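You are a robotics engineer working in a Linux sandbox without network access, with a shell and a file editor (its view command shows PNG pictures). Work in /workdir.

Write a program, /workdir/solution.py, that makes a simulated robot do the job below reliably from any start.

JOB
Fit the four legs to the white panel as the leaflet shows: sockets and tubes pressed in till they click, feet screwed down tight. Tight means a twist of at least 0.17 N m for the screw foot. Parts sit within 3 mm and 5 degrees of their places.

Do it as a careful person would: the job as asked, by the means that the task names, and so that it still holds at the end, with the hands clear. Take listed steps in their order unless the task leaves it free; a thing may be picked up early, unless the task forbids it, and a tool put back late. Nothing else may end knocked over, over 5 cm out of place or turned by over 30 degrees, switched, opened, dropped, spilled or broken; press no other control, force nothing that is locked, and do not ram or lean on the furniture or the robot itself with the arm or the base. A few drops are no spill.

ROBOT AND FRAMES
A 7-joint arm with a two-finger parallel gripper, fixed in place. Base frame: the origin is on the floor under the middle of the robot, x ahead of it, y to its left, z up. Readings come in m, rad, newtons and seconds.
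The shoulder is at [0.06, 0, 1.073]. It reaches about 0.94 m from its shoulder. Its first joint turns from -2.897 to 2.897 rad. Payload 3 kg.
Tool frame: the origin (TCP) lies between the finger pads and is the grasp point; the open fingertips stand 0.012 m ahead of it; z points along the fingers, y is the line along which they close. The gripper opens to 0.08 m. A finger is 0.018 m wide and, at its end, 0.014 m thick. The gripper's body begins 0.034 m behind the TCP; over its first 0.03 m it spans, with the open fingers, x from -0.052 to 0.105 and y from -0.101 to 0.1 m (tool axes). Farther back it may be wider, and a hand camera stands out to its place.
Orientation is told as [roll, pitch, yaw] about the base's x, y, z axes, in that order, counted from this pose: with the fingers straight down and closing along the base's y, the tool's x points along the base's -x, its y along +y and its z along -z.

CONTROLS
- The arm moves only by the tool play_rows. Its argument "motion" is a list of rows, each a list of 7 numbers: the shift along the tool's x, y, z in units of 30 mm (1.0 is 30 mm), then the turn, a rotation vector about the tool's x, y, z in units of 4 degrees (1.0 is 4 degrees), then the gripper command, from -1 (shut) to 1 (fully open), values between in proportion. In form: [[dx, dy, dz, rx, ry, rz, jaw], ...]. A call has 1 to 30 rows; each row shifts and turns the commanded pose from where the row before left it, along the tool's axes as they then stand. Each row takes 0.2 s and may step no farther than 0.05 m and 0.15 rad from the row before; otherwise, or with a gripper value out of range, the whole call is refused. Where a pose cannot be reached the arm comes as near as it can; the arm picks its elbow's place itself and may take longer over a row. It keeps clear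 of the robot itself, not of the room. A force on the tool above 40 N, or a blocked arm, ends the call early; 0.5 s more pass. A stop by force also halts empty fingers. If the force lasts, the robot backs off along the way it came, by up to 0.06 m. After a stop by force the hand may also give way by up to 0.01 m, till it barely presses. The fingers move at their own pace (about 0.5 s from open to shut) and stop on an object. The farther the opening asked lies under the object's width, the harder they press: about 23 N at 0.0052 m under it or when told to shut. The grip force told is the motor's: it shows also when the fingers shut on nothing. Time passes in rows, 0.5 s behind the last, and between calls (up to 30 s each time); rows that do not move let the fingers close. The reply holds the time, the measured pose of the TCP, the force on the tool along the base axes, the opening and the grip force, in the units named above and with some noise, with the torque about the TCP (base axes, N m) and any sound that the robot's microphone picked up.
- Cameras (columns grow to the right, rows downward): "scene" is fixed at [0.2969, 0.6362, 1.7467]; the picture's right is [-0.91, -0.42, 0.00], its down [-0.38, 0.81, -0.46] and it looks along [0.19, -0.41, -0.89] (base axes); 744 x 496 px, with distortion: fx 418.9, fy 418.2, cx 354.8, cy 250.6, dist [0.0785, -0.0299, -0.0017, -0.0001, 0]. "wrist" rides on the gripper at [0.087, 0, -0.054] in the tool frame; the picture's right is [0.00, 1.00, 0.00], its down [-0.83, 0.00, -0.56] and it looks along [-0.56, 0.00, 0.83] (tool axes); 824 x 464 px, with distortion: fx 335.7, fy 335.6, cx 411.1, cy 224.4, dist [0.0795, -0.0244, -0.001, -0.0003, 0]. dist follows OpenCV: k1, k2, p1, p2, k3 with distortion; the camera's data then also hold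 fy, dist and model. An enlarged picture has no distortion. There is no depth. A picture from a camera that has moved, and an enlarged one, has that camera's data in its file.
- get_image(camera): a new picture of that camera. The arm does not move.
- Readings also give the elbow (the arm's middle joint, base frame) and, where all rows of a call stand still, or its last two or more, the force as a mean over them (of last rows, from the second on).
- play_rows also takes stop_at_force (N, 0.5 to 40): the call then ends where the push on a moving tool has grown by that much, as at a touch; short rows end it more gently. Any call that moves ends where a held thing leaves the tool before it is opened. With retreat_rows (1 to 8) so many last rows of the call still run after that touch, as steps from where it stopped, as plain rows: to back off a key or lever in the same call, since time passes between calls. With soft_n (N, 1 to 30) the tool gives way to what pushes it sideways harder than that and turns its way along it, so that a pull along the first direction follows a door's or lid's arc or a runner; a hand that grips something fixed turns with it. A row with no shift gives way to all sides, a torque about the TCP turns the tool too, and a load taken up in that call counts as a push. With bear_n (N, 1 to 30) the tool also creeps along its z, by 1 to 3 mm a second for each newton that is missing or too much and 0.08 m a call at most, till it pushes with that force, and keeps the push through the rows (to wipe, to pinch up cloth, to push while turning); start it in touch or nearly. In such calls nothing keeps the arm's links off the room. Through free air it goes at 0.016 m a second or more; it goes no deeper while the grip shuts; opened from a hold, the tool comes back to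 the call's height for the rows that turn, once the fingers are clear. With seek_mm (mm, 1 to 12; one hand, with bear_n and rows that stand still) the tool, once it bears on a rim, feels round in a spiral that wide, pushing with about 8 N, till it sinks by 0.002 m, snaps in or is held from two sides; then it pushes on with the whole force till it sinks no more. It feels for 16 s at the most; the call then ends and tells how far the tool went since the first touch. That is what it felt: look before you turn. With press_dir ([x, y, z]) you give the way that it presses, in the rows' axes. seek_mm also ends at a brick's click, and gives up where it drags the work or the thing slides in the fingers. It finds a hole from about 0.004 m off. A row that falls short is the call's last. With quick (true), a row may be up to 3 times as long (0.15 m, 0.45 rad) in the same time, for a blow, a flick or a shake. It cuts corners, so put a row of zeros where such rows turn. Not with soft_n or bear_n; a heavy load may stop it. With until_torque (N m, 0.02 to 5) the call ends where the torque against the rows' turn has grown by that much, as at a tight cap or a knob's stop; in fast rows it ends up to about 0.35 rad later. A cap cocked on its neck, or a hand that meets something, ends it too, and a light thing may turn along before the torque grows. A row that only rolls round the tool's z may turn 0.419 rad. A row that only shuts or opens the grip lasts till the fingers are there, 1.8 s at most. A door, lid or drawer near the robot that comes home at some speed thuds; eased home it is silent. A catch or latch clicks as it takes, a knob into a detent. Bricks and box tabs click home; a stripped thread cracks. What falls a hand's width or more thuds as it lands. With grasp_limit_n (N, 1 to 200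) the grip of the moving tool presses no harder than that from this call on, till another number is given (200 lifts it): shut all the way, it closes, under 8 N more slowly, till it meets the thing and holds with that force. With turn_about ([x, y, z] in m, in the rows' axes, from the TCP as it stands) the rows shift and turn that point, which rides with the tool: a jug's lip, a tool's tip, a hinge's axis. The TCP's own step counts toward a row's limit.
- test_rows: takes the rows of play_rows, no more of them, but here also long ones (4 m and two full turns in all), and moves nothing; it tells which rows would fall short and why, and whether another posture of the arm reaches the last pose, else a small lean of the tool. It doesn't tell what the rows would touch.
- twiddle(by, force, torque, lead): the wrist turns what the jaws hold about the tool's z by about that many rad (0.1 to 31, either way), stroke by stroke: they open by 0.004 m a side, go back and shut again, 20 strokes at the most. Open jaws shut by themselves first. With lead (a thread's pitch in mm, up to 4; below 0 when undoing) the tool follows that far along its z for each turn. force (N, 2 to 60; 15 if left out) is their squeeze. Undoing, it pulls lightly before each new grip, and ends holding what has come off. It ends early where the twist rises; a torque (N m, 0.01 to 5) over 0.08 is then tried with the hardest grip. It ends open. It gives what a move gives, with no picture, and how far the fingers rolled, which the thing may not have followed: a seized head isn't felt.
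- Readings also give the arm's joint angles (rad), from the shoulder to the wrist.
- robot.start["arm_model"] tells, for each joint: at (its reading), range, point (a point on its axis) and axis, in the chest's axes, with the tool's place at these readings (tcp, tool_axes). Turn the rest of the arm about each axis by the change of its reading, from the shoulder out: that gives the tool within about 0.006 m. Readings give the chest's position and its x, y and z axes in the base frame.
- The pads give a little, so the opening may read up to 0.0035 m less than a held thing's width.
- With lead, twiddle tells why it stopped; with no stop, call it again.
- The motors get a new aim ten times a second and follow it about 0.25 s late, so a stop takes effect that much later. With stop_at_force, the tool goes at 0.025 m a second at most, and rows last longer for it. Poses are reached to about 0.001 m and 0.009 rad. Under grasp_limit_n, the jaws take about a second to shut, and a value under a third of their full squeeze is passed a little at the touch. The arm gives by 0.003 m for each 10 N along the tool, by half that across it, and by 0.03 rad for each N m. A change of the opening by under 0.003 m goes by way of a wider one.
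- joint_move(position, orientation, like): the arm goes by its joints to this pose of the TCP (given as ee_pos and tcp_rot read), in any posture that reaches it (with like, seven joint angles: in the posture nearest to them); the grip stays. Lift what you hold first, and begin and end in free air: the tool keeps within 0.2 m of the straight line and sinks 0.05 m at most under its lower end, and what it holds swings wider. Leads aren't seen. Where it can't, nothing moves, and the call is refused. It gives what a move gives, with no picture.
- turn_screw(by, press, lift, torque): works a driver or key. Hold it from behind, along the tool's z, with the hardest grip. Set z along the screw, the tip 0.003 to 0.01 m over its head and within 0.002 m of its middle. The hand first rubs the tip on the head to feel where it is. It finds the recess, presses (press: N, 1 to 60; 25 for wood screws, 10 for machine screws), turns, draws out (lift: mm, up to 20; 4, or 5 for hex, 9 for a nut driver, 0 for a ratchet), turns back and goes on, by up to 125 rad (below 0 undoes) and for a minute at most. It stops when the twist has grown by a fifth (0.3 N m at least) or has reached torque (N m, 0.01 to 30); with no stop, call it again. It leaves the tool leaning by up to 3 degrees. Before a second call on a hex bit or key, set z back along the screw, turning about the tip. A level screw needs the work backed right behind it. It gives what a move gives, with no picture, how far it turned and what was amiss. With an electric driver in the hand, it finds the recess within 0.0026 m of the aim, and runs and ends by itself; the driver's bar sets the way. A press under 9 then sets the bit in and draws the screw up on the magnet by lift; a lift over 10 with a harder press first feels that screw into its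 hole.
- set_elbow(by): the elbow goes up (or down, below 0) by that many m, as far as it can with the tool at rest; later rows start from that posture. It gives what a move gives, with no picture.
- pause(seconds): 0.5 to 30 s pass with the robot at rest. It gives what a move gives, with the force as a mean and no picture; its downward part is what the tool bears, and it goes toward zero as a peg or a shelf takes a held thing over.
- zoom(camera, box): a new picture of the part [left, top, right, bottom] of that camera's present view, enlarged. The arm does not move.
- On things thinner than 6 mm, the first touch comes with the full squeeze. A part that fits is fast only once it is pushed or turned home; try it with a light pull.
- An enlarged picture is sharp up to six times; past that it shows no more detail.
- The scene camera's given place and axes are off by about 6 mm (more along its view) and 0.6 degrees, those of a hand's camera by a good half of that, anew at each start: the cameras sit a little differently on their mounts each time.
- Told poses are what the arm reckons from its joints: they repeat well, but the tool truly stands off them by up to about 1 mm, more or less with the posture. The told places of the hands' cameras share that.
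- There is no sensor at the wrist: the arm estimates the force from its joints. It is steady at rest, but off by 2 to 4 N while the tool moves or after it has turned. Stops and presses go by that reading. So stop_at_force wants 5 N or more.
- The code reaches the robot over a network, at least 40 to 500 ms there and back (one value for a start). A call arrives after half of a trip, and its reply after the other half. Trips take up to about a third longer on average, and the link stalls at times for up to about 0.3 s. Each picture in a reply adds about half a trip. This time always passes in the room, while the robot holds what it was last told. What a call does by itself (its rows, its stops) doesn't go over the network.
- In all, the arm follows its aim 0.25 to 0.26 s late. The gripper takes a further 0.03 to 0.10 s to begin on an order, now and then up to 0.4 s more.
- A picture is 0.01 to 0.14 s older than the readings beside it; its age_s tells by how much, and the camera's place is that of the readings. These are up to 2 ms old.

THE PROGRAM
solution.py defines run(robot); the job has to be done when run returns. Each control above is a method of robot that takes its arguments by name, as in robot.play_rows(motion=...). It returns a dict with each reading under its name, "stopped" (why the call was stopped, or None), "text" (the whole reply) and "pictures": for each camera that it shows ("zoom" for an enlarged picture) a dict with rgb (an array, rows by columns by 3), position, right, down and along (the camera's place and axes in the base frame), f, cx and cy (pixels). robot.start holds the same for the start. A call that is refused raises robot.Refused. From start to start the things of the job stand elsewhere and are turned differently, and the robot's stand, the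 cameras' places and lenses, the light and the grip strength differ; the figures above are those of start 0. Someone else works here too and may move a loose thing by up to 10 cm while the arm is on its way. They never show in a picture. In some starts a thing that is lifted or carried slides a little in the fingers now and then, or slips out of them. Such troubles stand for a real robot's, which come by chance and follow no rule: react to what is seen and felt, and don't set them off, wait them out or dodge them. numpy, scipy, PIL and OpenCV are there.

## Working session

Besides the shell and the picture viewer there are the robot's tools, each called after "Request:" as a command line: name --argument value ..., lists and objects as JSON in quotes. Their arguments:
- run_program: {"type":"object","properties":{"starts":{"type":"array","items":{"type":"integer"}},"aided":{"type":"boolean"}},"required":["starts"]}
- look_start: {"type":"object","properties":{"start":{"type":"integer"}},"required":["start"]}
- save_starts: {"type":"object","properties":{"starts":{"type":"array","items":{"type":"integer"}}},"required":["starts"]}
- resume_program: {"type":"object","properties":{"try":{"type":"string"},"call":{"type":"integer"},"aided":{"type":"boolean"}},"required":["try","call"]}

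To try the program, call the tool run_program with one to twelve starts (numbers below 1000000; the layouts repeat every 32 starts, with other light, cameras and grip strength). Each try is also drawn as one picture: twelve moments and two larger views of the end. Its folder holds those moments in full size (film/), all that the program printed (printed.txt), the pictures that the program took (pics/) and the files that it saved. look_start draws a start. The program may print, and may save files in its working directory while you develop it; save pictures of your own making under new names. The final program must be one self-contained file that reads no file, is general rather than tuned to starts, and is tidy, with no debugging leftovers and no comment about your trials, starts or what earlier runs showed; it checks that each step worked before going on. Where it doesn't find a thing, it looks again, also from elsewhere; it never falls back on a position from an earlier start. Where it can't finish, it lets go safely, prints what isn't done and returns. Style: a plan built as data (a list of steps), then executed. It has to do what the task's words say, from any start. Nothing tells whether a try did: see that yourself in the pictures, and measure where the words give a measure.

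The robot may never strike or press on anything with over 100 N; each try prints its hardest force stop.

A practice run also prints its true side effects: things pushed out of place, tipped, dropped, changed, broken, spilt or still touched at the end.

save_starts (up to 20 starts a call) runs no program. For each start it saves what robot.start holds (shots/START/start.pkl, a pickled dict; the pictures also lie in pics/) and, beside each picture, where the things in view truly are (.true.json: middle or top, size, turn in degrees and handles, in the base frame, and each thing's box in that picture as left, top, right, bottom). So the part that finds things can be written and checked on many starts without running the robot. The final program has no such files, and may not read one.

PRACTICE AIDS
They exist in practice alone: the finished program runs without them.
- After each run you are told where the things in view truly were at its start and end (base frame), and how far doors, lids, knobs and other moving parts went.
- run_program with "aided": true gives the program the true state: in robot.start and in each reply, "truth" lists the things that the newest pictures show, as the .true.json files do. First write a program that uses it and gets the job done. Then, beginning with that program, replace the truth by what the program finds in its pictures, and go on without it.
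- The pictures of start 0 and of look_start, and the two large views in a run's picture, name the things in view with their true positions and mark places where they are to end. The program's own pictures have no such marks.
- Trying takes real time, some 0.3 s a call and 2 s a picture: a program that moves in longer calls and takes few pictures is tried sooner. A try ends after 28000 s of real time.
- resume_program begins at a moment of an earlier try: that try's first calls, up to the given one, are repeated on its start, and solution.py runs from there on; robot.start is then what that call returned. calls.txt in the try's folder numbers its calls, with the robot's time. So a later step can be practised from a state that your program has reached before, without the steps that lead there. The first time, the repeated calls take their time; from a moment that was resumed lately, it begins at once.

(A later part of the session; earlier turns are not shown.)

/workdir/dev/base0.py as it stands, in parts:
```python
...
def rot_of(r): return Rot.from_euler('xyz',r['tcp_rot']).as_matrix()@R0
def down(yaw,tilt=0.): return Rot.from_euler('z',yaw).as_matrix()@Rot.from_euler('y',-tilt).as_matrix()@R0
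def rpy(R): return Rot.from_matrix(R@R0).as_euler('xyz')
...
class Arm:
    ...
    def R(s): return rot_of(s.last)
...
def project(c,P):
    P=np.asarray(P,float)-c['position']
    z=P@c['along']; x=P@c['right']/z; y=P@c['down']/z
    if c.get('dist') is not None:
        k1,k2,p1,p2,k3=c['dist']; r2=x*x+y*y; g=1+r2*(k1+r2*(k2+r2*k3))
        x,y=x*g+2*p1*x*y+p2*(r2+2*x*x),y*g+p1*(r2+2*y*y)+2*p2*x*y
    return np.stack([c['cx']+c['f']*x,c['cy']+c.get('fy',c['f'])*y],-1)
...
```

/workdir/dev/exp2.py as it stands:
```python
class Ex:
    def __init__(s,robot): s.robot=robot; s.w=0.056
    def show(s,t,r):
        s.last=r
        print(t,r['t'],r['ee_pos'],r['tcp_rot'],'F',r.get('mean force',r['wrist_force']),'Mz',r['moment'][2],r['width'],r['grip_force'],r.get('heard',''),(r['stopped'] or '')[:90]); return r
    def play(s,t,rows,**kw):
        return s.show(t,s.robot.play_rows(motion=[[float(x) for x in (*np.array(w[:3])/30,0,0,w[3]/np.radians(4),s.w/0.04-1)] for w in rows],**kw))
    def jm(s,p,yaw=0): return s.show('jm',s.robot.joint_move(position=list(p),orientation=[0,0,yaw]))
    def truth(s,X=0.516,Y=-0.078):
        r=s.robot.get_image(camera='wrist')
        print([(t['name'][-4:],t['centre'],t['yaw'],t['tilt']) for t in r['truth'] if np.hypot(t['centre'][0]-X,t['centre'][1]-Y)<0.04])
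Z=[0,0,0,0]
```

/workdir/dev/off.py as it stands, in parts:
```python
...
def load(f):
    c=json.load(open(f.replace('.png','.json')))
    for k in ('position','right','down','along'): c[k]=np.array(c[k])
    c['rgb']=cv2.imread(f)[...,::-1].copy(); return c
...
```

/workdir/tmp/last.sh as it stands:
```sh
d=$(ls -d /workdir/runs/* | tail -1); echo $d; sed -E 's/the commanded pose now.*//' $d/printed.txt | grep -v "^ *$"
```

```bash
cd /workdir; bash /workdir/tmp/last.sh | tr -d ",'"; cat > tmp/hand.py <<'E'
import sys,re; sys.path.insert(0,'dev')
from off import *
L=[l for l in open('runs/023_start1/printed.txt') if l.strip()][-2:]
ims=[]
for k,(f,l) in enumerate(zip(sorted(glob.glob('runs/023_start1/pics/*zoom.png'))[-2:],L)):
    c=load(f); v=[float(x) for x in re.findall(r'-?[\d.]+',l)]; p=np.array(v[:3]); R=rot_of({'tcp_rot':v[3:]})
    im=cv2.resize(c['rgb'][...,::-1],None,fx=1.3,fy=1.3)
    for a in np.arange(-0.12,0.121,0.02):
        for z in np.arange(-0.22,0.021,0.02):
            q=np.zeros(3); q[k]=a; q[2]=z; u=project(c,p+R@q)*1.3
            cv2.circle(im,(int(u[0]),int(u[1])),2,(0,0,255) if abs(a)<1e-6 or abs(z)<1e-6 or abs(z+0.1)<1e-6 else (0,255,0),-1)
    ims.append(im)
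cv2.imwrite('tmp/a.png',np.hstack(ims))
E
python3 tmp/hand.py
```

```text
/workdir/runs/023_start1
grip 207.4 [0.5163 -0.0779 0.8631] [0.002 -0.003 -0.22] F [0.53 3.03 -0.5] Mz -0.11 0.0473 20.6  
undo 209.0 [0.5163 -0.0779 0.8633] [0.0 -0.003 0.18] F [-1.0 2.8 -0.6] Mz -0.1 0.0473 20.8  
[(foot -39.0 [0.835 0.867]) (cket -179.0 [0.748 0.784]) (tube -144.0 [0.763 0.851])]
(0.139 0.03 0.0473 ) (0.103 0.01 0.0473 ) (0.059 -0.01 0.0473 ) (0.023 -0.05 0.0473 ) (-0.014 0.01 0.0473 ) (-0.054 0.05 0.0473 ) (-0.09 0.05 0.0473 ) (-0.134 0.06 0.0473 ) (-0.171 0.07 0.0473 ) (-0.21 0.16 0.0473 ) (-0.251 0.21 0.0473 ) (-0.293 0.24 0.0473 ) (-0.328 0.25 0.0473 ) (-0.372 0.33 0.0471 ) (-0.4 0.42 0.0469 ) (-0.438 0.71 0.0471 ) (-0.471 0.84 0.0473 ) (-0.513 0.7 0.0475 ) (-0.553 0.6 0.0477 ) (-0.601 0.55 0.0482 ) (-0.639 0.56 0.0482 ) (-0.681 0.55 0.0482 ) [(foot -69.0 [0.835 0.867]) (cket 178.0 [0.748 0.784]) (tube -147.0 [0.763 0.851])]
open 231.3 [0.5164 -0.0775 0.8632] [0.002 -0.004 -0.698] F [0.14 3.24 -1.69] Mz -0.1 0.0801 0.1  
up 232.6 [0.5155 -0.0779 0.983] [0.0 -0.005 -0.698] F [-1.0 4.2 -2.8] Mz -0.1 0.0801 0.1  
[0.4379 -0.2167 0.9283] [-0.624 0.0 -0.529]
[0.4384 -0.2164 0.929] [0.005 -0.616 -2.105]
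```

View /workdir/tmp/a.png

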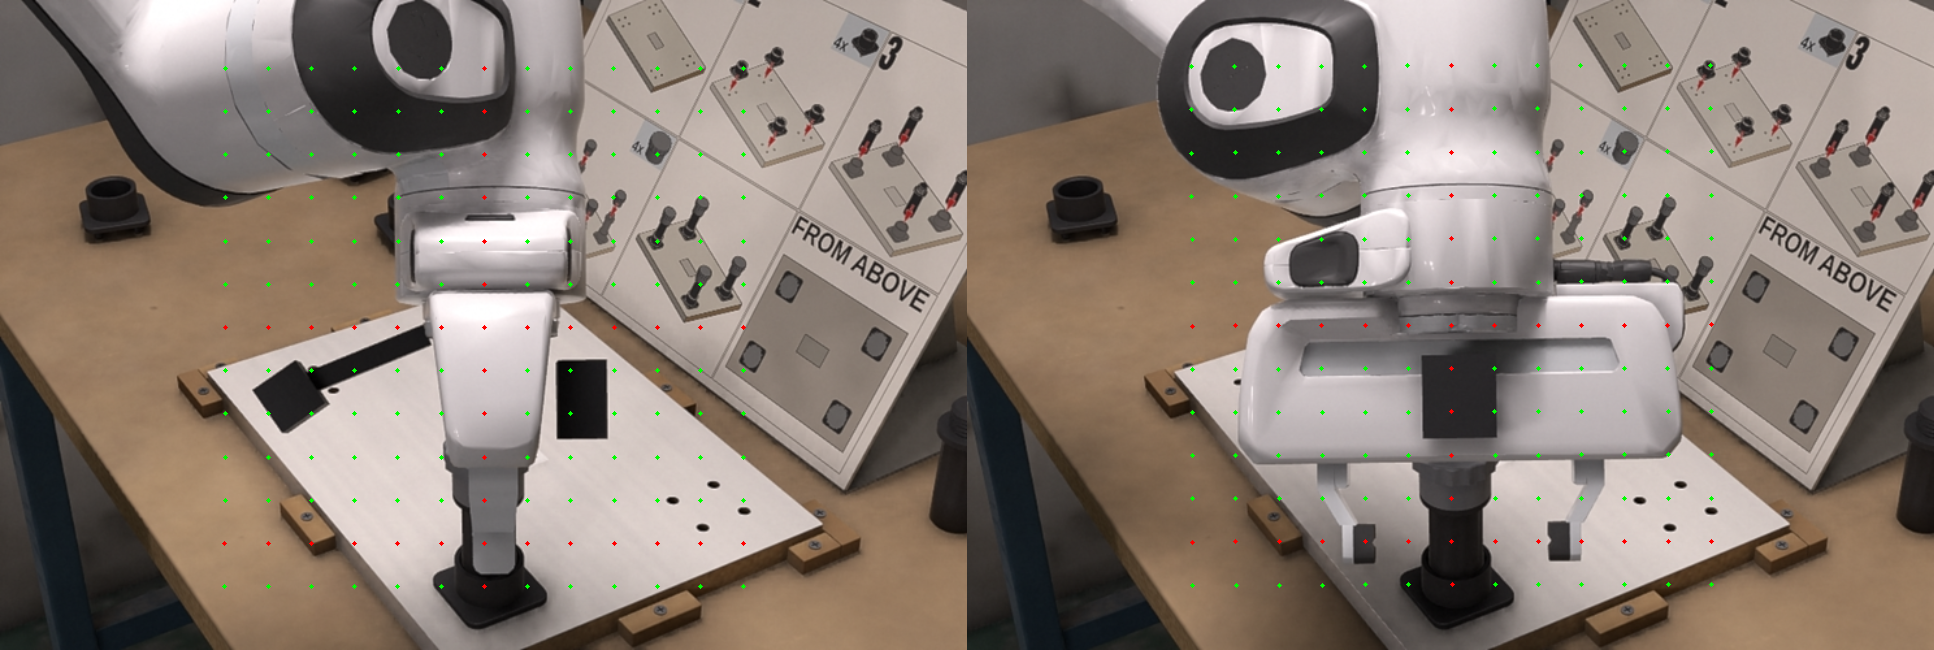

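```bash
cd /workdir; tail -1 runs/023*/calls.txt
cat dev/base0.py dev/exp2.py - > solution.py <<'E'
def run(robot):
    e=Ex(robot); e.w=0.08
    def truth():
        r=robot.get_image(camera='wrist')
        print([(t['name'][-4:],t['yaw'],t['foot_top_z']) for t in r['truth'] if np.hypot(t['centre'][0]-.516,t['centre'][1]+.078)<0.04])
    R=down(0.785,0.3); u=np.array([0.707,0.707,0]); C=np.array([0.516,-0.078,0.762])
    P=C-u*0.032-R@[0,0.047,0.012]
    e.show('jm',robot.joint_move(position=list(P-0.17*R[:,2]),orientation=list(rpy(R))))
    e.play('in',[[0,0,20,0]]*8)
    e.play('in',[[0,0,2,0]]*7,stop_at_force=7); truth()
    e.play('out',[[0,0,-20,0]]*8)
    e.w=0.056
    e.jm([0.516,-0.078,0.893],0.0); e.play('dn',[[0,0,5,0]]*6+[[0,0,0,0.03],[0,0,0,-0.03]])
    e.w=0.05; e.play('near',[Z]*2)
    e.w=0; r=e.play('grip',[Z]*3,grasp_limit_n=3); r=e.play('grip',[Z]*3,grasp_limit_n=12)
    e.play('undo',[[0,0,0,-0.05]]*8); truth()
    for k in range(14):
        r=e.play('t',[[0,0,0,0.04]])
        if 'heard' in r: break
    truth()
    print(' '*3000)
E
```

```text
176 239.3 s zoom
```

Request:
resume_program --try "runs/023_start1" --call 176 --aided true

```text
start 1: the program ran to its end; ended at 278 s after 27 calls; force stops 0; side effects: plinth foot2 is still touched; picture: runs/024_start1/film.png
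truly, at the start (base frame, m): leg socket middle [0.498, 0.498, 0.758], turned -14.0 degrees; leg tube middle [0.65, -0.367, 0.784], turned 4.0 degrees; screw foot middle [0.633, -0.475, 0.756], turned 21.0 degrees; leg socket middle [0.716, 0.484, 0.758], turned 97.0 degrees; leg tube middle [0.728, -0.341, 0.784], turned -26.0 degrees; screw foot middle [0.531, -0.194, 0.756], turned 174.0 degrees; leg socket middle [0.697, 0.349, 0.758], turned 83.0 degrees; leg tube middle [0.815, -0.154, 0.784], turned -96.0 degrees; screw foot middle [0.454, -0.366, 0.756], turned -66.0 degrees; leg socket middle [0.475, 0.362, 0.758], turned 152.0 degrees; leg tube middle [0.641, -0.26, 0.784], turned -145.0 degrees; screw foot middle [0.44, -0.189, 0.756], turned -14.0 degrees
truly, at the end (base frame, m): leg socket middle [0.498, 0.498, 0.758], turned -14.0 degrees; leg tube middle [0.65, -0.367, 0.784], turned 4.0 degrees; screw foot middle [0.633, -0.475, 0.756], turned 21.0 degrees; leg tube middle [0.728, -0.341, 0.784], turned -26.0 degrees; screw foot middle [0.531, -0.194, 0.756], turned 174.0 degrees; leg tube middle [0.815, -0.154, 0.784], turned -96.0 degrees; screw foot middle [0.516, -0.078, 0.851], turned -68.0 degrees; leg socket middle [0.516, -0.078, 0.766], turned 179.0 degrees; leg tube middle [0.516, -0.078, 0.807], turned -147.0 degrees; screw foot middle [0.44, -0.189, 0.756], turned -14.0 degrees; bottom panel middle [0.596, 0.05, 0.749], turned -90.0 degrees; leaflet middle [0.861, 0.115, 0.873], turned -88.0 degrees
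```

```bash
cd /workdir; bash /workdir/tmp/last.sh | tr -d ",'"
```

```text
/workdir/runs/024_start1
jm 243.9 [0.4884 -0.172 0.9359] [-0.004 -0.3 0.786] F [0.1 1.6 -0.8] Mz -0.08 0.0801 0.1  
in 246.2 [0.5219 -0.138 0.783] [-0.002 -0.3 0.784] F [-0.1 1.8 -1.1] Mz -0.08 0.0801 0.0  
in 248.1 [0.5234 -0.1373 0.7758] [-0.002 -0.3 0.784] F [0.4 -0.9 -0.1] Mz 0.09 0.0801 0.0 snap stopped in row 6: the force on the tool changed by as much as was asked; the commanded pos
[(foot -68.0 [0.835 0.867]) (cket 179.0 [0.748 0.784]) (tube -146.0 [0.763 0.851])]
out 250.9 [0.4899 -0.1701 0.9285] [-0.004 -0.298 0.784] F [1.9 0.1 0.9] Mz -0.06 0.0801 0.0  
jm 253.4 [0.5158 -0.0777 0.8928] [0.002 0.002 0.0] F [-0.2 0.5 -1.2] Mz -0.05 0.0801 0.0  
dn 255.7 [0.5158 -0.0783 0.8633] [0.0 0.004 0.0] F [0.9 0.7 0.2] Mz 0.01 0.0561 0.1  
near 257.0 [0.5157 -0.0783 0.8633] [0.0 0.004 0.0] F [0.77 0.77 0.34] Mz -0.01 0.0499 0.1  
grip 259.1 [0.5157 -0.078 0.8634] [0.0 0.004 0.0] F [0.74 1.09 0.23] Mz -0.02 0.0484 2.5  
grip 260.4 [0.5157 -0.078 0.8634] [0.0 0.004 0.0] F [0.69 0.93 0.08] Mz -0.04 0.048 12.1  
undo 262.7 [0.5158 -0.078 0.8636] [0.0 0.003 0.394] F [-0.9 1.4 3.1] Mz -0.17 0.0471 12.2  
[(foot -52.0 [0.835 0.867]) (cket 179.0 [0.748 0.784]) (tube -146.0 [0.763 0.851])]
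t 264.0 [0.5158 -0.078 0.8636] [0.0 0.003 0.372] F [-1.2 0.8 3.6] Mz 0.2 0.0471 12.4  
t 264.9 [0.5158 -0.0779 0.8635] [-0.001 0.005 0.335] F [-0.7 0.6 3.6] Mz 0.25 0.0471 12.4  
t 265.8 [0.5158 -0.0779 0.8635] [0.0 0.003 0.29] F [-0.8 1.1 4.2] Mz 0.31 0.0471 11.9  
t 266.7 [0.5158 -0.0779 0.8635] [0.0 0.004 0.251] F [-0.4 0.1 0.3] Mz 0.36 0.0471 11.6  
t 267.7 [0.5157 -0.0779 0.8635] [0.0 0.004 0.209] F [-0.4 0.4 0.1] Mz 0.36 0.0471 12.3  
t 268.6 [0.5157 -0.0779 0.8635] [0.0 0.003 0.171] F [0.0 -0.1 0.4] Mz 0.42 0.0471 12.2  
t 269.5 [0.5157 -0.0779 0.8634] [0.0 0.003 0.131] F [0.1 0.6 0.4] Mz 0.42 0.0471 12.4  
t 270.4 [0.5159 -0.0778 0.8634] [0.0 0.003 0.098] F [0.9 -0.4 -0.2] Mz 0.69 0.0471 12.0  
t 271.9 [0.5161 -0.0778 0.8634] [0.0 0.004 0.056] F [0.0 -0.5 0.0] Mz 0.52 0.0475 11.4  
t 272.9 [0.5161 -0.0779 0.8634] [0.0 0.002 0.016] F [-0.1 1.0 -0.3] Mz 0.61 0.048 12.6  
t 274.3 [0.5162 -0.0778 0.8634] [0.0 0.002 -0.024] F [-0.1 0.5 -0.2] Mz 0.46 0.0482 11.5  
t 275.2 [0.5166 -0.0779 0.8633] [0.0 0.0 -0.065] F [0.9 0.5 0.1] Mz 0.48 0.0484 12.1  
t 276.1 [0.5165 -0.078 0.8633] [0.0 0.0 -0.105] F [0.9 0.8 -0.3] Mz 0.4 0.0484 12.4  
t 277.1 [0.5166 -0.078 0.8632] [0.0 0.0 -0.146] F [0.4 1.4 0.4] Mz 0.38 0.0484 12.8  
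[(foot -68.0 [0.835 0.867]) (cket 179.0 [0.748 0.784]) (tube -147.0 [0.763 0.851])]
```

```bash
cd /workdir; ls; ls dev tmp runs; cat dev/base0.py dev/off.py dev/kin0.py
```

```text
dev
pics
runs
shots
solution.py
start0
tmp
dev:
base0.py
exp2.py
exp_head.py
kin0.py
off.py

runs:
003_start1
004_start1
005_start1
006_start1
007_start1
008_start1
009_start1
010_start1
011_start1
012_start1
013_start1
014_start1
015_start1
016_start1
017_start1
018_start1
019_start1
020_start1
021_start1
022_start1
023_start1
024_start1

tmp:
a.png
b.png
cal.py
cal1.npy
far.py
hand.py
last.sh
m0.png
m1.png
mont.py
stat.py
stat2.py
import numpy as np, cv2, pickle, time
from scipy.spatial.transform import Rotation as Rot
R0=np.diag([-1.,1,-1])
def rot_of(r): return Rot.from_euler('xyz',r['tcp_rot']).as_matrix()@R0
def down(yaw,tilt=0.): return Rot.from_euler('z',yaw).as_matrix()@Rot.from_euler('y',-tilt).as_matrix()@R0
def rpy(R): return Rot.from_matrix(R@R0).as_euler('xyz')
def short(r):
    return ' | '.join(l for l in r['text'].split('\n') if not l.startswith(('elbow','chest','joint angles','joints allow','stops so far'))).replace('wrist_force','F').replace('ee_pos','p').replace('tcp_rot','r').replace('grip_force','g').replace(', ',' ')
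class Arm:
    def __init__(s,robot):
        s.robot=robot; s.last=robot.start; s.jaw=1.0 if robot.start.get('grip_force',0)<3 else -1.0
    @property
    def p(s): return np.array(s.last['ee_pos'])
    @property
    def R(s): return rot_of(s.last)
    def do(s,name,tag='',**kw):
        t=time.time()
        r=getattr(s.robot,name)(**kw)
        if 'ee_pos' in r: s.last=r
        print(name[:4],tag,short(r))
        return r
    def rows(s,p,R,step=0.045,turn=0.14):
        p0,Ra=s.p,s.R
        rv=Rot.from_matrix(Ra.T@R).as_rotvec(); d=np.array(p)-p0
        n=int(max(1,np.ceil(np.linalg.norm(d)/step),np.ceil(np.linalg.norm(rv)/turn)))
        out=[]
        for i in range(n):
            Ri=Ra@Rot.from_rotvec(rv*i/n).as_matrix()
            out.append([*(Ri.T@d/n/0.03),*(rv/n/np.radians(4)),s.jaw])
        return [[float(x) for x in r] for r in out]
    def move(s,p,R=None,step=0.045,tag='',**kw):
        R=s.R if R is None else R
        while True:
            rows=s.rows(p,R,step)
            r=s.do('play_rows',tag+'->%.4f'%p[2],motion=rows[:30],**kw)
            if len(rows)<=30 or r['stopped']: return r
    def grip(s,w,n=1,**kw):
        s.jaw=float(np.clip(w/0.04-1,-1,1))
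        return s.do('play_rows','grip',motion=[[0,0,0,0,0,0,s.jaw]]*n,**kw)
def project(c,P):
    P=np.asarray(P,float)-c['position']
    z=P@c['along']; x=P@c['right']/z; y=P@c['down']/z
    if c.get('dist') is not None:
        k1,k2,p1,p2,k3=c['dist']; r2=x*x+y*y; g=1+r2*(k1+r2*(k2+r2*k3))
        x,y=x*g+2*p1*x*y+p2*(r2+2*x*x),y*g+p1*(r2+2*y*y)+2*p2*x*y
    return np.stack([c['cx']+c['f']*x,c['cy']+c.get('fy',c['f'])*y],-1)
def zoom_at(robot,c,P,size,cam='wrist'):
    u=project(c,P); h=size/2*c['f']/((np.array(P)-c['position'])@c['along']); w=h*824/464
    r=robot.zoom(camera=cam,box=[int(max(0,u[0]-w)),int(max(0,u[1]-h)),int(min(823,u[0]+w)),int(min(463,u[1]+h))]); print(r['text'],list(r))
    return r['pictures']['zoom']
import json, glob, numpy as np, cv2, sys
sys.path.insert(0,'/workdir/dev')
from base0 import *
def load(f):
    c=json.load(open(f.replace('.png','.json')))
    for k in ('position','right','down','along'): c[k]=np.array(c[k])
    c['rgb']=cv2.imread(f)[...,::-1].copy(); return c
def rays(c,uv):
    uv=np.asarray(uv,float).reshape(-1,1,2)
    K=np.array([[c['f'],0,c['cx']],[0,c.get('fy',c['f']),c['cy']],[0,0,1]])
    d=np.array(c['dist'],float) if c.get('dist') is not None else np.zeros(5)
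    n=cv2.undistortPointsIter(uv,K,d,None,None,(3,30,1e-9)).reshape(-1,2)
    return n[:,:1]*c['right']+n[:,1:]*c['down']+c['along']
def onplane(c,uv,z):
    d=rays(c,uv); return c['position']+d*((z-c['position'][2])/d[:,2])[:,None]
def corr(c,x):
    c=dict(c); A=np.stack([c['right'],c['down'],c['along']],1)
    c['position']=c['position']+A@x[:3]; A=A@Rot.from_rotvec(x[3:6]).as_matrix()
    c['right'],c['down'],c['along']=A.T
    if len(x)>6:
        c['f']=c['f']*(1+x[6]); c['fy']=c.get('fy',c['f']/(1+x[6]))*(1+x[6])
    return c
def spots(c):
    g=c['rgb'].astype(np.float32).mean(2)
    bg=cv2.morphologyEx(cv2.GaussianBlur(g,(0,0),1),cv2.MORPH_CLOSE,np.ones((25,25),np.uint8))
    d=1-g/np.maximum(bg,1)
    n,l,st,ce=cv2.connectedComponentsWithStats((d>0.5).astype(np.uint8))
    out=[]
    for i in range(1,n):
        x,y,w,h,a=st[i]
        if a<5 or a>400 or x<3 or y<3 or x+w>g.shape[1]-3 or y+h>g.shape[0]-3: continue
        W=np.clip(d[y-2:y+h+2,x-2:x+w+2]-0.15,0,0.5); yy,xx=np.mgrid[y-2:y+h+2,x-2:x+w+2]
        out.append([(W*xx).sum()/W.sum(),(W*yy).sum()/W.sum(),a])
    return np.array(out)
class Kin:
    def __init__(s,start):
        m=start['arm_model']; s.q0=np.array(m['at']); s.pt=np.array(m['point']); s.ax=np.array(m['axis']); s.ax/=np.linalg.norm(s.ax,axis=1)[:,None]
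        s.tcp=np.array(m['tcp']); s.R=Rot.from_matrix(np.array(m['tool_axes']).T).as_matrix(); s.base=np.array(start['chest position']); s.rng=np.array(m['range'])
    def fk(s,q):
        R=np.eye(3); t=np.zeros(3); A=[];P=[]
        for i in range(7):
            A.append(R@s.ax[i]); P.append(R@s.pt[i]+t)
            Q=Rot.from_rotvec(s.ax[i]*(q[i]-s.q0[i])).as_matrix()
            t=t+R@(s.pt[i]-Q@s.pt[i]); R=R@Q
        p=R@s.tcp+t; A=np.array(A)
        return p+s.base,R@s.R,np.r_[np.cross(A,p-np.array(P)).T,A.T]
    def ik(s,p,R,q):
        q=np.array(q,float)
        for k in range(30):
            p0,R0_,J=s.fk(q); e=np.r_[p-p0,Rot.from_matrix(R@R0_.T).as_rotvec()]
            q+=np.linalg.pinv(J)@e
        return q
```

```bash
cd /workdir; cat dev/exp2.py; echo ------; cat solution.py | tail -80; echo -----; cat tmp/cal.py; cat tmp/last.sh; cat runs/024_start1/calls.txt | cut -c1-200
```

```text
class Ex:
    def __init__(s,robot): s.robot=robot; s.w=0.056
    def show(s,t,r):
        s.last=r
        print(t,r['t'],r['ee_pos'],r['tcp_rot'],'F',r.get('mean force',r['wrist_force']),'Mz',r['moment'][2],r['width'],r['grip_force'],r.get('heard',''),(r['stopped'] or '')[:90]); return r
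    def play(s,t,rows,**kw):
        return s.show(t,s.robot.play_rows(motion=[[float(x) for x in (*np.array(w[:3])/30,0,0,w[3]/np.radians(4),s.w/0.04-1)] for w in rows],**kw))
    def jm(s,p,yaw=0): return s.show('jm',s.robot.joint_move(position=list(p),orientation=[0,0,yaw]))
    def truth(s,X=0.516,Y=-0.078):
        r=s.robot.get_image(camera='wrist')
        print([(t['name'][-4:],t['centre'],t['yaw'],t['tilt']) for t in r['truth'] if np.hypot(t['centre'][0]-X,t['centre'][1]-Y)<0.04])
Z=[0,0,0,0]
------
def rot_of(r): return Rot.from_euler('xyz',r['tcp_rot']).as_matrix()@R0
def down(yaw,tilt=0.): return Rot.from_euler('z',yaw).as_matrix()@Rot.from_euler('y',-tilt).as_matrix()@R0
def rpy(R): return Rot.from_matrix(R@R0).as_euler('xyz')
def short(r):
    return ' | '.join(l for l in r['text'].split('\n') if not l.startswith(('elbow','chest','joint angles','joints allow','stops so far'))).replace('wrist_force','F').replace('ee_pos','p').replace('tcp_rot','r').replace('grip_force','g').replace(', ',' ')
class Arm:
    def __init__(s,robot):
        s.robot=robot; s.last=robot.start; s.jaw=1.0 if robot.start.get('grip_force',0)<3 else -1.0
    @property
    def p(s): return np.array(s.last['ee_pos'])
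    @property
    def R(s): return rot_of(s.last)
    def do(s,name,tag='',**kw):
        t=time.time()
        r=getattr(s.robot,name)(**kw)
        if 'ee_pos' in r: s.last=r
        print(name[:4],tag,short(r))
        return r
    def rows(s,p,R,step=0.045,turn=0.14):
        p0,Ra=s.p,s.R
        rv=Rot.from_matrix(Ra.T@R).as_rotvec(); d=np.array(p)-p0
        n=int(max(1,np.ceil(np.linalg.norm(d)/step),np.ceil(np.linalg.norm(rv)/turn)))
        out=[]
        for i in range(n):
            Ri=Ra@Rot.from_rotvec(rv*i/n).as_matrix()
            out.append([*(Ri.T@d/n/0.03),*(rv/n/np.radians(4)),s.jaw])
        return [[float(x) for x in r] for r in out]
    def move(s,p,R=None,step=0.045,tag='',**kw):
        R=s.R if R is None else R
        while True:
            rows=s.rows(p,R,step)
            r=s.do('play_rows',tag+'->%.4f'%p[2],motion=rows[:30],**kw)
            if len(rows)<=30 or r['stopped']: return r
    def grip(s,w,n=1,**kw):
        s.jaw=float(np.clip(w/0.04-1,-1,1))
        return s.do('play_rows','grip',motion=[[0,0,0,0,0,0,s.jaw]]*n,**kw)
def project(c,P):
    P=np.asarray(P,float)-c['position']
    z=P@c['along']; x=P@c['right']/z; y=P@c['down']/z
    if c.get('dist') is not None:
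        k1,k2,p1,p2,k3=c['dist']; r2=x*x+y*y; g=1+r2*(k1+r2*(k2+r2*k3))
        x,y=x*g+2*p1*x*y+p2*(r2+2*x*x),y*g+p1*(r2+2*y*y)+2*p2*x*y
    return np.stack([c['cx']+c['f']*x,c['cy']+c.get('fy',c['f'])*y],-1)
def zoom_at(robot,c,P,size,cam='wrist'):
    u=project(c,P); h=size/2*c['f']/((np.array(P)-c['position'])@c['along']); w=h*824/464
    r=robot.zoom(camera=cam,box=[int(max(0,u[0]-w)),int(max(0,u[1]-h)),int(min(823,u[0]+w)),int(min(463,u[1]+h))]); print(r['text'],list(r))
    return r['pictures']['zoom']
class Ex:
    def __init__(s,robot): s.robot=robot; s.w=0.056
    def show(s,t,r):
        s.last=r
        print(t,r['t'],r['ee_pos'],r['tcp_rot'],'F',r.get('mean force',r['wrist_force']),'Mz',r['moment'][2],r['width'],r['grip_force'],r.get('heard',''),(r['stopped'] or '')[:90]); return r
    def play(s,t,rows,**kw):
        return s.show(t,s.robot.play_rows(motion=[[float(x) for x in (*np.array(w[:3])/30,0,0,w[3]/np.radians(4),s.w/0.04-1)] for w in rows],**kw))
    def jm(s,p,yaw=0): return s.show('jm',s.robot.joint_move(position=list(p),orientation=[0,0,yaw]))
    def truth(s,X=0.516,Y=-0.078):
        r=s.robot.get_image(camera='wrist')
        print([(t['name'][-4:],t['centre'],t['yaw'],t['tilt']) for t in r['truth'] if np.hypot(t['centre'][0]-X,t['centre'][1]-Y)<0.04])
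Z=[0,0,0,0]
def run(robot):
    e=Ex(robot); e.w=0.08
    def truth():
        r=robot.get_image(camera='wrist')
        print([(t['name'][-4:],t['yaw'],t['foot_top_z']) for t in r['truth'] if np.hypot(t['centre'][0]-.516,t['centre'][1]+.078)<0.04])
    R=down(0.785,0.3); u=np.array([0.707,0.707,0]); C=np.array([0.516,-0.078,0.762])
    P=C-u*0.032-R@[0,0.047,0.012]
    e.show('jm',robot.joint_move(position=list(P-0.17*R[:,2]),orientation=list(rpy(R))))
    e.play('in',[[0,0,20,0]]*8)
    e.play('in',[[0,0,2,0]]*7,stop_at_force=7); truth()
    e.play('out',[[0,0,-20,0]]*8)
    e.w=0.056
    e.jm([0.516,-0.078,0.893],0.0); e.play('dn',[[0,0,5,0]]*6+[[0,0,0,0.03],[0,0,0,-0.03]])
    e.w=0.05; e.play('near',[Z]*2)
    e.w=0; r=e.play('grip',[Z]*3,grasp_limit_n=3); r=e.play('grip',[Z]*3,grasp_limit_n=12)
    e.play('undo',[[0,0,0,-0.05]]*8); truth()
    for k in range(14):
        r=e.play('t',[[0,0,0,0.04]])
        if 'heard' in r: break
    truth()
    print(' '*3000)
-----
import sys; sys.path.insert(0,'dev')
from off import *
from scipy.optimize import least_squares
np.set_printoptions(precision=4,suppress=True,linewidth=150)
C=[load(f) for f in sorted(glob.glob('runs/005_start1/pics/*wrist.png'))]
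s=spots(C[1]); P=onplane(C[1],s[:,:2],0.758)-[0.596,0.05,0]
H=np.array([p for p in P if 0.05<abs(p[0])<0.12 and 0.09<abs(p[1])<0.17]); print(H)
H=H+[0.596,0.05,0]
obs=[]
for k,c in enumerate(C):
    s=spots(c); u=project(c,H)
    for j in range(len(H)):
        d=np.linalg.norm(onplane(c,s[:,:2],0.758)-H[j],axis=1)
        if d.min()<0.008: obs.append((k,j,*s[d.argmin()]))
obs=np.array(obs); print(len(obs))
def res(x,m):
    r=[]
    for k,c in enumerate(C[:m]):
        o=obs[obs[:,0]==k]; Hh=np.c_[x[7:-1].reshape(-1,2),np.full(len(H),x[-1])]
        r.append((project(corr(c,x[:7]),Hh[o[:,1].astype(int)])-o[:,2:4]).ravel())
    return r
for m in (6,15):
  x=least_squares(lambda x:np.concatenate(res(x,m)),np.r_[np.zeros(7),H[:,:2].ravel(),0.758],loss='soft_l1',f_scale=0.3,x_scale=0.001).x
  print(x[:7],x[-1]); print((x[7:-1].reshape(-1,2)-[0.596,0.05]).T); print([(len(r)//2,round(float(np.sqrt(np.mean(r**2))),2)) for r in res(x,m) if len(r)])
np.save('tmp/cal1.npy',x[:7])
d=$(ls -d /workdir/runs/* | tail -1); echo $d; sed -E 's/the commanded pose now.*//' $d/printed.txt | grep -v "^ *$"
1 1.6 s play_rows
2 3.2 s play_rows
3 5.1 s play_rows
4 6.9 s play_rows
5 8.7 s play_rows
6 11.5 s play_rows
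7 12.8 s play_rows
8 13.8 s play_rows
9 14.7 s play_rows
10 17.3 s play_rows
11 17.5 s zoom
12 20.0 s play_rows
13 21.2 s play_rows
14 21.4 s zoom
15 22.7 s play_rows
16 24.4 s play_rows
17 24.6 s zoom
18 26.4 s play_rows
19 27.8 s play_rows
20 29.7 s play_rows
21 31.2 s play_rows
22 32.8 s play_rows
23 34.6 s play_rows
24 35.9 s play_rows
25 36.9 s play_rows
26 37.8 s play_rows
27 38.8 s play_rows
28 39.8 s play_rows
29 40.7 s play_rows
30 42.6 s play_rows
31 44.1 s play_rows
32 44.4 s get_image
33 45.4 s play_rows
34 46.3 s play_rows
35 47.3 s play_rows
36 48.2 s play_rows
37 49.1 s play_rows
38 50.1 s play_rows
39 50.3 s get_image
40 51.4 s play_rows
41 52.7 s play_rows
42 53.8 s play_rows
43 56.0 s play_rows
44 57.3 s play_rows
45 59.3 s play_rows
46 60.9 s play_rows
47 62.4 s play_rows
48 64.6 s play_rows
49 65.5 s play_rows
50 66.4 s play_rows
51 67.3 s play_rows
52 68.3 s play_rows
53 69.2 s play_rows
54 71.2 s play_rows
55 72.7 s play_rows
56 73.0 s get_image
57 74.1 s play_rows
58 75.1 s joint_move
59 77.9 s play_rows
60 78.1 s get_image
61 79.5 s play_rows
62 81.1 s play_rows
63 83.2 s play_rows
64 85.3 s play_rows
65 87.5 s play_rows
66 87.7 s get_image
67 89.4 s play_rows
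68 91.8 s play_rows
69 93.1 s play_rows
70 94.8 s play_rows
71 97.0 s play_rows
72 98.2 s play_rows
73 100.3 s play_rows
74 100.6 s get_image
75 101.8 s play_rows
76 102.8 s play_rows
77 106.5 s joint_move
78 108.2 s play_rows
79 108.5 s get_image
80 109.9 s play_rows
81 115.2 s play_rows
82 116.5 s pause
83 117.9 s pause
84 119.2 s pause
85 120.4 s pause
86 120.6 s get_image
87 121.9 s play_rows
88 123.1 s pause
89 124.3 s pause
90 125.5 s pause
91 126.8 s pause
92 129.1 s play_rows
93 130.4 s play_rows
94 135.3 s play_rows
95 136.5 s pause
96 137.9 s pause
97 139.1 s pause
98 140.3 s pause
99 140.6 s get_image
100 141.8 s play_rows
101 143.1 s pause
102 144.3 s pause
103 145.5 s pause
104 146.8 s pause
105 149.1 s play_rows
106 150.4 s play_rows
107 155.3 s play_rows
108 156.6 s pause
109 157.8 s pause
110 159.0 s pause
111 160.2 s pause
112 160.4 s get_image
113 162.0 s play_rows
114 163.2 s pause
115 164.4 s pause
116 165.6 s pause
117 166.8 s pause
118 169.2 s play_rows
119 171.0 s play_rows
120 175.9 s play_rows
121 177.1 s pause
122 178.4 s pause
123 179.6 s pause
124 180.8 s pause
125 181.0 s get_image
126 182.3 s play_rows
127 183.5 s pause
128 184.7 s pause
129 185.9 s pause
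130 187.1 s pause
131 189.5 s play_rows
132 191.3 s play_rows
133 194.8 s play_rows
134 196.0 s pause
135 197.2 s pause
136 198.4 s pause
137 199.7 s pause
138 199.9 s get_image
139 201.2 s play_rows
140 202.4 s pause
141 203.7 s pause
142 204.9 s pause
143 206.1 s pause
144 207.4 s play_rows
145 209.0 s play_rows
146 209.2 s get_image
147 210.2 s play_rows
148 211.2 s play_rows
149 212.1 s play_rows
150 213.0 s play_rows
151 213.9 s play_rows
152 214.9 s play_rows
153 215.8 s play_rows
154 216.8 s play_rows
155 217.7 s play_rows
156 218.6 s play_rows
157 219.5 s play_rows
158 220.5 s play_rows
159 221.4 s play_rows
160 222.3 s play_rows
161 223.3 s play_rows
162 224.2 s play_rows
163 225.1 s play_rows
164 226.2 s play_rows
165 227.1 s play_rows
166 228.0 s play_rows
167 228.9 s play_rows
168 229.9 s play_rows
169 230.1 s get_image
170 231.3 s play_rows
171 232.6 s play_rows
172 232.8 s get_image
173 234.9 s joint_move
174 235.1 s zoom
175 239.1 s joint_move
176 239.3 s zoom
177 243.9 s joint_move
178 246.2 s play_rows
179 248.1 s play_rows
180 248.3 s get_image
181 250.9 s play_rows
182 253.4 s joint_move
183 255.7 s play_rows
184 257.0 s play_rows
185 259.1 s play_rows
186 260.4 s play_rows
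187 262.7 s play_rows
188 262.9 s get_image
189 264.0 s play_rows
190 264.9 s play_rows
191 265.8 s play_rows
192 266.7 s play_rows
193 267.7 s play_rows
194 268.6 s play_rows
195 269.5 s play_rows
196 270.4 s play_rows
197 271.9 s play_rows
198 272.9 s play_rows
199 274.3 s play_rows
200 275.2 s play_rows
201 276.1 s play_rows
202 277.1 s play_rows
203 277.3 s get_image
```

View /workdir/start0/pics/000_scene.png

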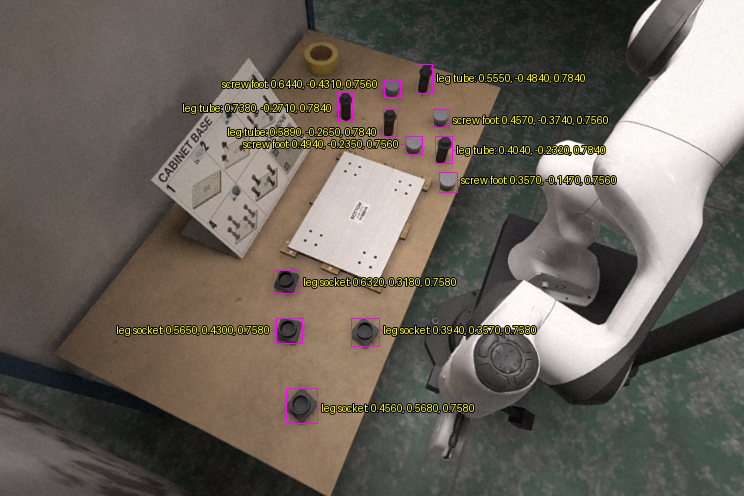

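```bash
cd /workdir; ls runs/005_start1/pics runs/006_start1/pics | grep png; cat tmp/mont.py; cat shots/1/pics/000_scene.true.json | head -c 3000; ls shots/1/pics; python -c "
import pickle
s=pickle.load(open('shots/1/start.pkl','rb'))
for k,v in s.items():
    if k!='pictures': print(k,v)
for k,v in s['pictures'].items():
    print(k,{a:b for a,b in v.items() if a!='rgb'})
"
```

```text
000_scene.png
000_wrist.png
002_wrist.png
004_wrist.png
007_wrist.png
009_wrist.png
012_wrist.png
019_wrist.png
020_zoom.png
022_wrist.png
023_zoom.png
026_wrist.png
027_zoom.png
032_wrist.png
033_zoom.png
035_wrist.png
037_zoom.png
039_wrist.png
040_zoom.png
045_wrist.png
046_zoom.png
049_wrist.png
050_zoom.png
052_wrist.png
053_zoom.png
000_scene.png
000_wrist.png
010_zoom.png
012_zoom.png
015_zoom.png
033_zoom.png
036_zoom.png
038_zoom.png
056_zoom.png
058_zoom.png
061_zoom.png
import sys, cv2, numpy as np
# usage: mont.py out cols scale files...
out,cols,sc=sys.argv[1],int(sys.argv[2]),float(sys.argv[3])
ims=[cv2.imread(f) for f in sys.argv[4:]]
ims=[cv2.resize(i,None,fx=sc,fy=sc,interpolation=cv2.INTER_AREA if sc<1 else cv2.INTER_CUBIC) for i in ims]
h=max(i.shape[0] for i in ims); w=max(i.shape[1] for i in ims)
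rows=(len(ims)+cols-1)//cols
m=np.zeros((h*rows,w*cols,3),np.uint8)
for k,i in enumerate(ims):
    m[k//cols*h:k//cols*h+i.shape[0],k%cols*w:k%cols*w+i.shape[1]]=i
cv2.imwrite(out,m)
{"time_s": 0.0, "things": [{"name": "leg socket", "centre": [0.498, 0.498, 0.758], "size": [0.054, 0.054, 0.036], "yaw": -14.0, "tilt": 0, "foot_top_z": [0.74, 0.776], "box": [223, 167, 246, 187]}, {"name": "leg tube", "centre": [0.65, -0.367, 0.784], "size": [0.041, 0.041, 0.088], "yaw": 4.0, "tilt": 0, "foot_top_z": [0.74, 0.828], "box": [513, 339, 546, 392]}, {"name": "screw foot", "centre": [0.633, -0.475, 0.756], "size": [0.049, 0.049, 0.032], "yaw": 21.0, "tilt": 0, "foot_top_z": [0.74, 0.772], "box": [556, 412, 596, 454]}, {"name": "leg socket", "centre": [0.716, 0.484, 0.758], "size": [0.054, 0.054, 0.036], "yaw": 97.0, "tilt": 0, "foot_top_z": [0.74, 0.776], "box": [301, 149, 327, 169]}, {"name": "leg tube", "centre": [0.728, -0.341, 0.784], "size": [0.041, 0.041, 0.088], "yaw": -26.0, "tilt": 0, "foot_top_z": [0.74, 0.828], "box": [541, 311, 570, 362]}, {"name": "screw foot", "centre": [0.531, -0.194, 0.756], "size": [0.049, 0.049, 0.032], "yaw": 174.0, "tilt": 0, "foot_top_z": [0.74, 0.772], "box": [385, 322, 415, 354]}, {"name": "leg socket", "centre": [0.697, 0.349, 0.758], "size": [0.054, 0.054, 0.036], "yaw": 83.0, "tilt": 0, "foot_top_z": [0.74, 0.776], "box": [319, 171, 345, 192]}, {"name": "leg tube", "centre": [0.815, -0.154, 0.784], "size": [0.041, 0.041, 0.088], "yaw": -96.0, "tilt": 0, "foot_top_z": [0.74, 0.828], "box": [500, 238, 525, 283]}, {"name": "screw foot", "centre": [0.454, -0.366, 0.756], "size": [0.049, 0.049, 0.032], "yaw": -66.0, "tilt": 0, "foot_top_z": [0.74, 0.772], "box": [405, 411, 442, 452]}, {"name": "leg socket", "centre": [0.475, 0.362, 0.758], "size":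 [0.054, 0.054, 0.036], "yaw": 152.0, "tilt": 0, "foot_top_z": [0.74, 0.776], "box": [234, 191, 259, 214]}, {"name": "leg tube", "centre": [0.641, -0.26, 0.784], "size": [0.041, 0.041, 0.088], "yaw": -145.0, "tilt": 0, "foot_top_z": [0.74, 0.828], "box": [465, 301, 492, 351]}, {"name": "screw foot", "centre": [0.44, -0.189, 0.756], "size": [0.049, 0.049, 0.032], "yaw": -14.0, "tilt": 0, "foot_top_z": [0.74, 0.772], "box": [336, 339, 367, 373]}]}000_scene.json
000_scene.png
000_scene.true.json
000_wrist.json
000_wrist.png
000_wrist.true.json
stopped None
text t: 0.0
ee_pos: [0.3273, 0.4545, 1.0616]
tcp_rot: [0.002, 0.0, 0.0]
wrist_force: [0.0, 0.0, 0.0]
moment: [0.0, 0.0, 0.0]
width: 0.0801
grip_force: 0.1
joint angles: [1.028, -0.051, 0.01, 2.155, 0.002, 1.035, 1.038]
elbow: [0.0941, 0.057, 1.393]
chest position: [0.0, -0.0001, 1.0729]
chest axes: [[1.0, 0.0, 0.0], [0.0, 1.0, 0.0], [0.0, 0.0, 1.0]]
t 0.0
ee_pos [0.3273, 0.4545, 1.0616]
tcp_rot [0.002, 0.0, 0.0]
wrist_force [0.0, 0.0, 0.0]
moment [0.0, 0.0, 0.0]
width 0.0801
grip_force 0.1
joint angles [1.028, -0.051, 0.01, 2.155, 0.002, 1.035, 1.038]
elbow [0.0941, 0.057, 1.393]
chest position [0.0, -0.0001, 1.0729]
chest axes [[1.0, 0.0, 0.0], [0.0, 1.0, 0.0], [0.0, 0.0, 1.0]]
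arm_model {'at': [1.02835, -0.05044, 0.01047, 2.15531, 0.00087, 1.03533, 1.03882], 'range': [[-2.86234, 2.86234], [-1.72788, 1.72788], [-2.86234, 2.86234], [0.10472, 3.03687], [-2.86234, 2.86234], [-0.57596, 3.12414], [-3.64774, 2.07694]], 'point': [[0.06, 0.0, 0.0], [0.06, 0.0, 0.0], [0.0518, -0.0137, 0.3156], [0.0935, 0.0573, 0.3198], [0.2825, 0.3784, 0.1953], [0.2825, 0.3784, 0.1953], [0.3273, 0.4544, 0.0885]], 'axis': [[0.0, 0.0, 1.0], [-0.8565, 0.5162, 0.0], [-0.0261, -0.0433, 0.9987], [-0.8619, 0.5072, -0.0005], [0.4368, 0.7418, -0.5089], [-0.8616, 0.5076, 0.0003], [0.0005, 0.0014, -1.0]], 'slides': [False, False, False, False, False, False, False], 'tcp': [0.3273, 0.4545, -0.0115], 'tool_axes': [[-1.0, 0.0003, -0.0005], [0.0003, 1.0, 0.0014], [0.0005, 0.0014, -1.0]]}
scene {'position': array([ 0.1243, -0.7536,  1.4343]), 'right': array([ 0.8635, -0.5044,  0.    ]), 'down': array([-0.293 , -0.5016, -0.8139]), 'along': array([ 0.4106,  0.7028, -0.581 ]), 'f': 559.5, 'cx': 354.8, 'cy': 250.6, 'fy': 558.6, 'dist': array([ 0.0785, -0.0299, -0.0017, -0.0001,  0.    ]), 'model': 'radial', 'age_s': 0.073}
wrist {'position': array([0.2411, 0.454 , 1.1142]), 'right': array([4.e-04, 1.e+00, 4.e-04]), 'down': array([ 8.284e-01, -6.000e-04,  5.601e-01]), 'along': array([ 5.601e-01,  1.000e-04, -8.284e-01]), 'f': 335.7, 'cx': 411.1, 'cy': 224.4, 'fy': 335.6, 'dist': array([ 0.0795, -0.0244, -0.001 , -0.0003,  0.    ]), 'model': 'radial', 'age_s': 0.053}
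```

```bash
cd /workdir; python tmp/mont.py tmp/a.png 3 0.75 $(ls runs/005_start1/pics/*wrist.png | head -15)
```

```text
(no output)
```

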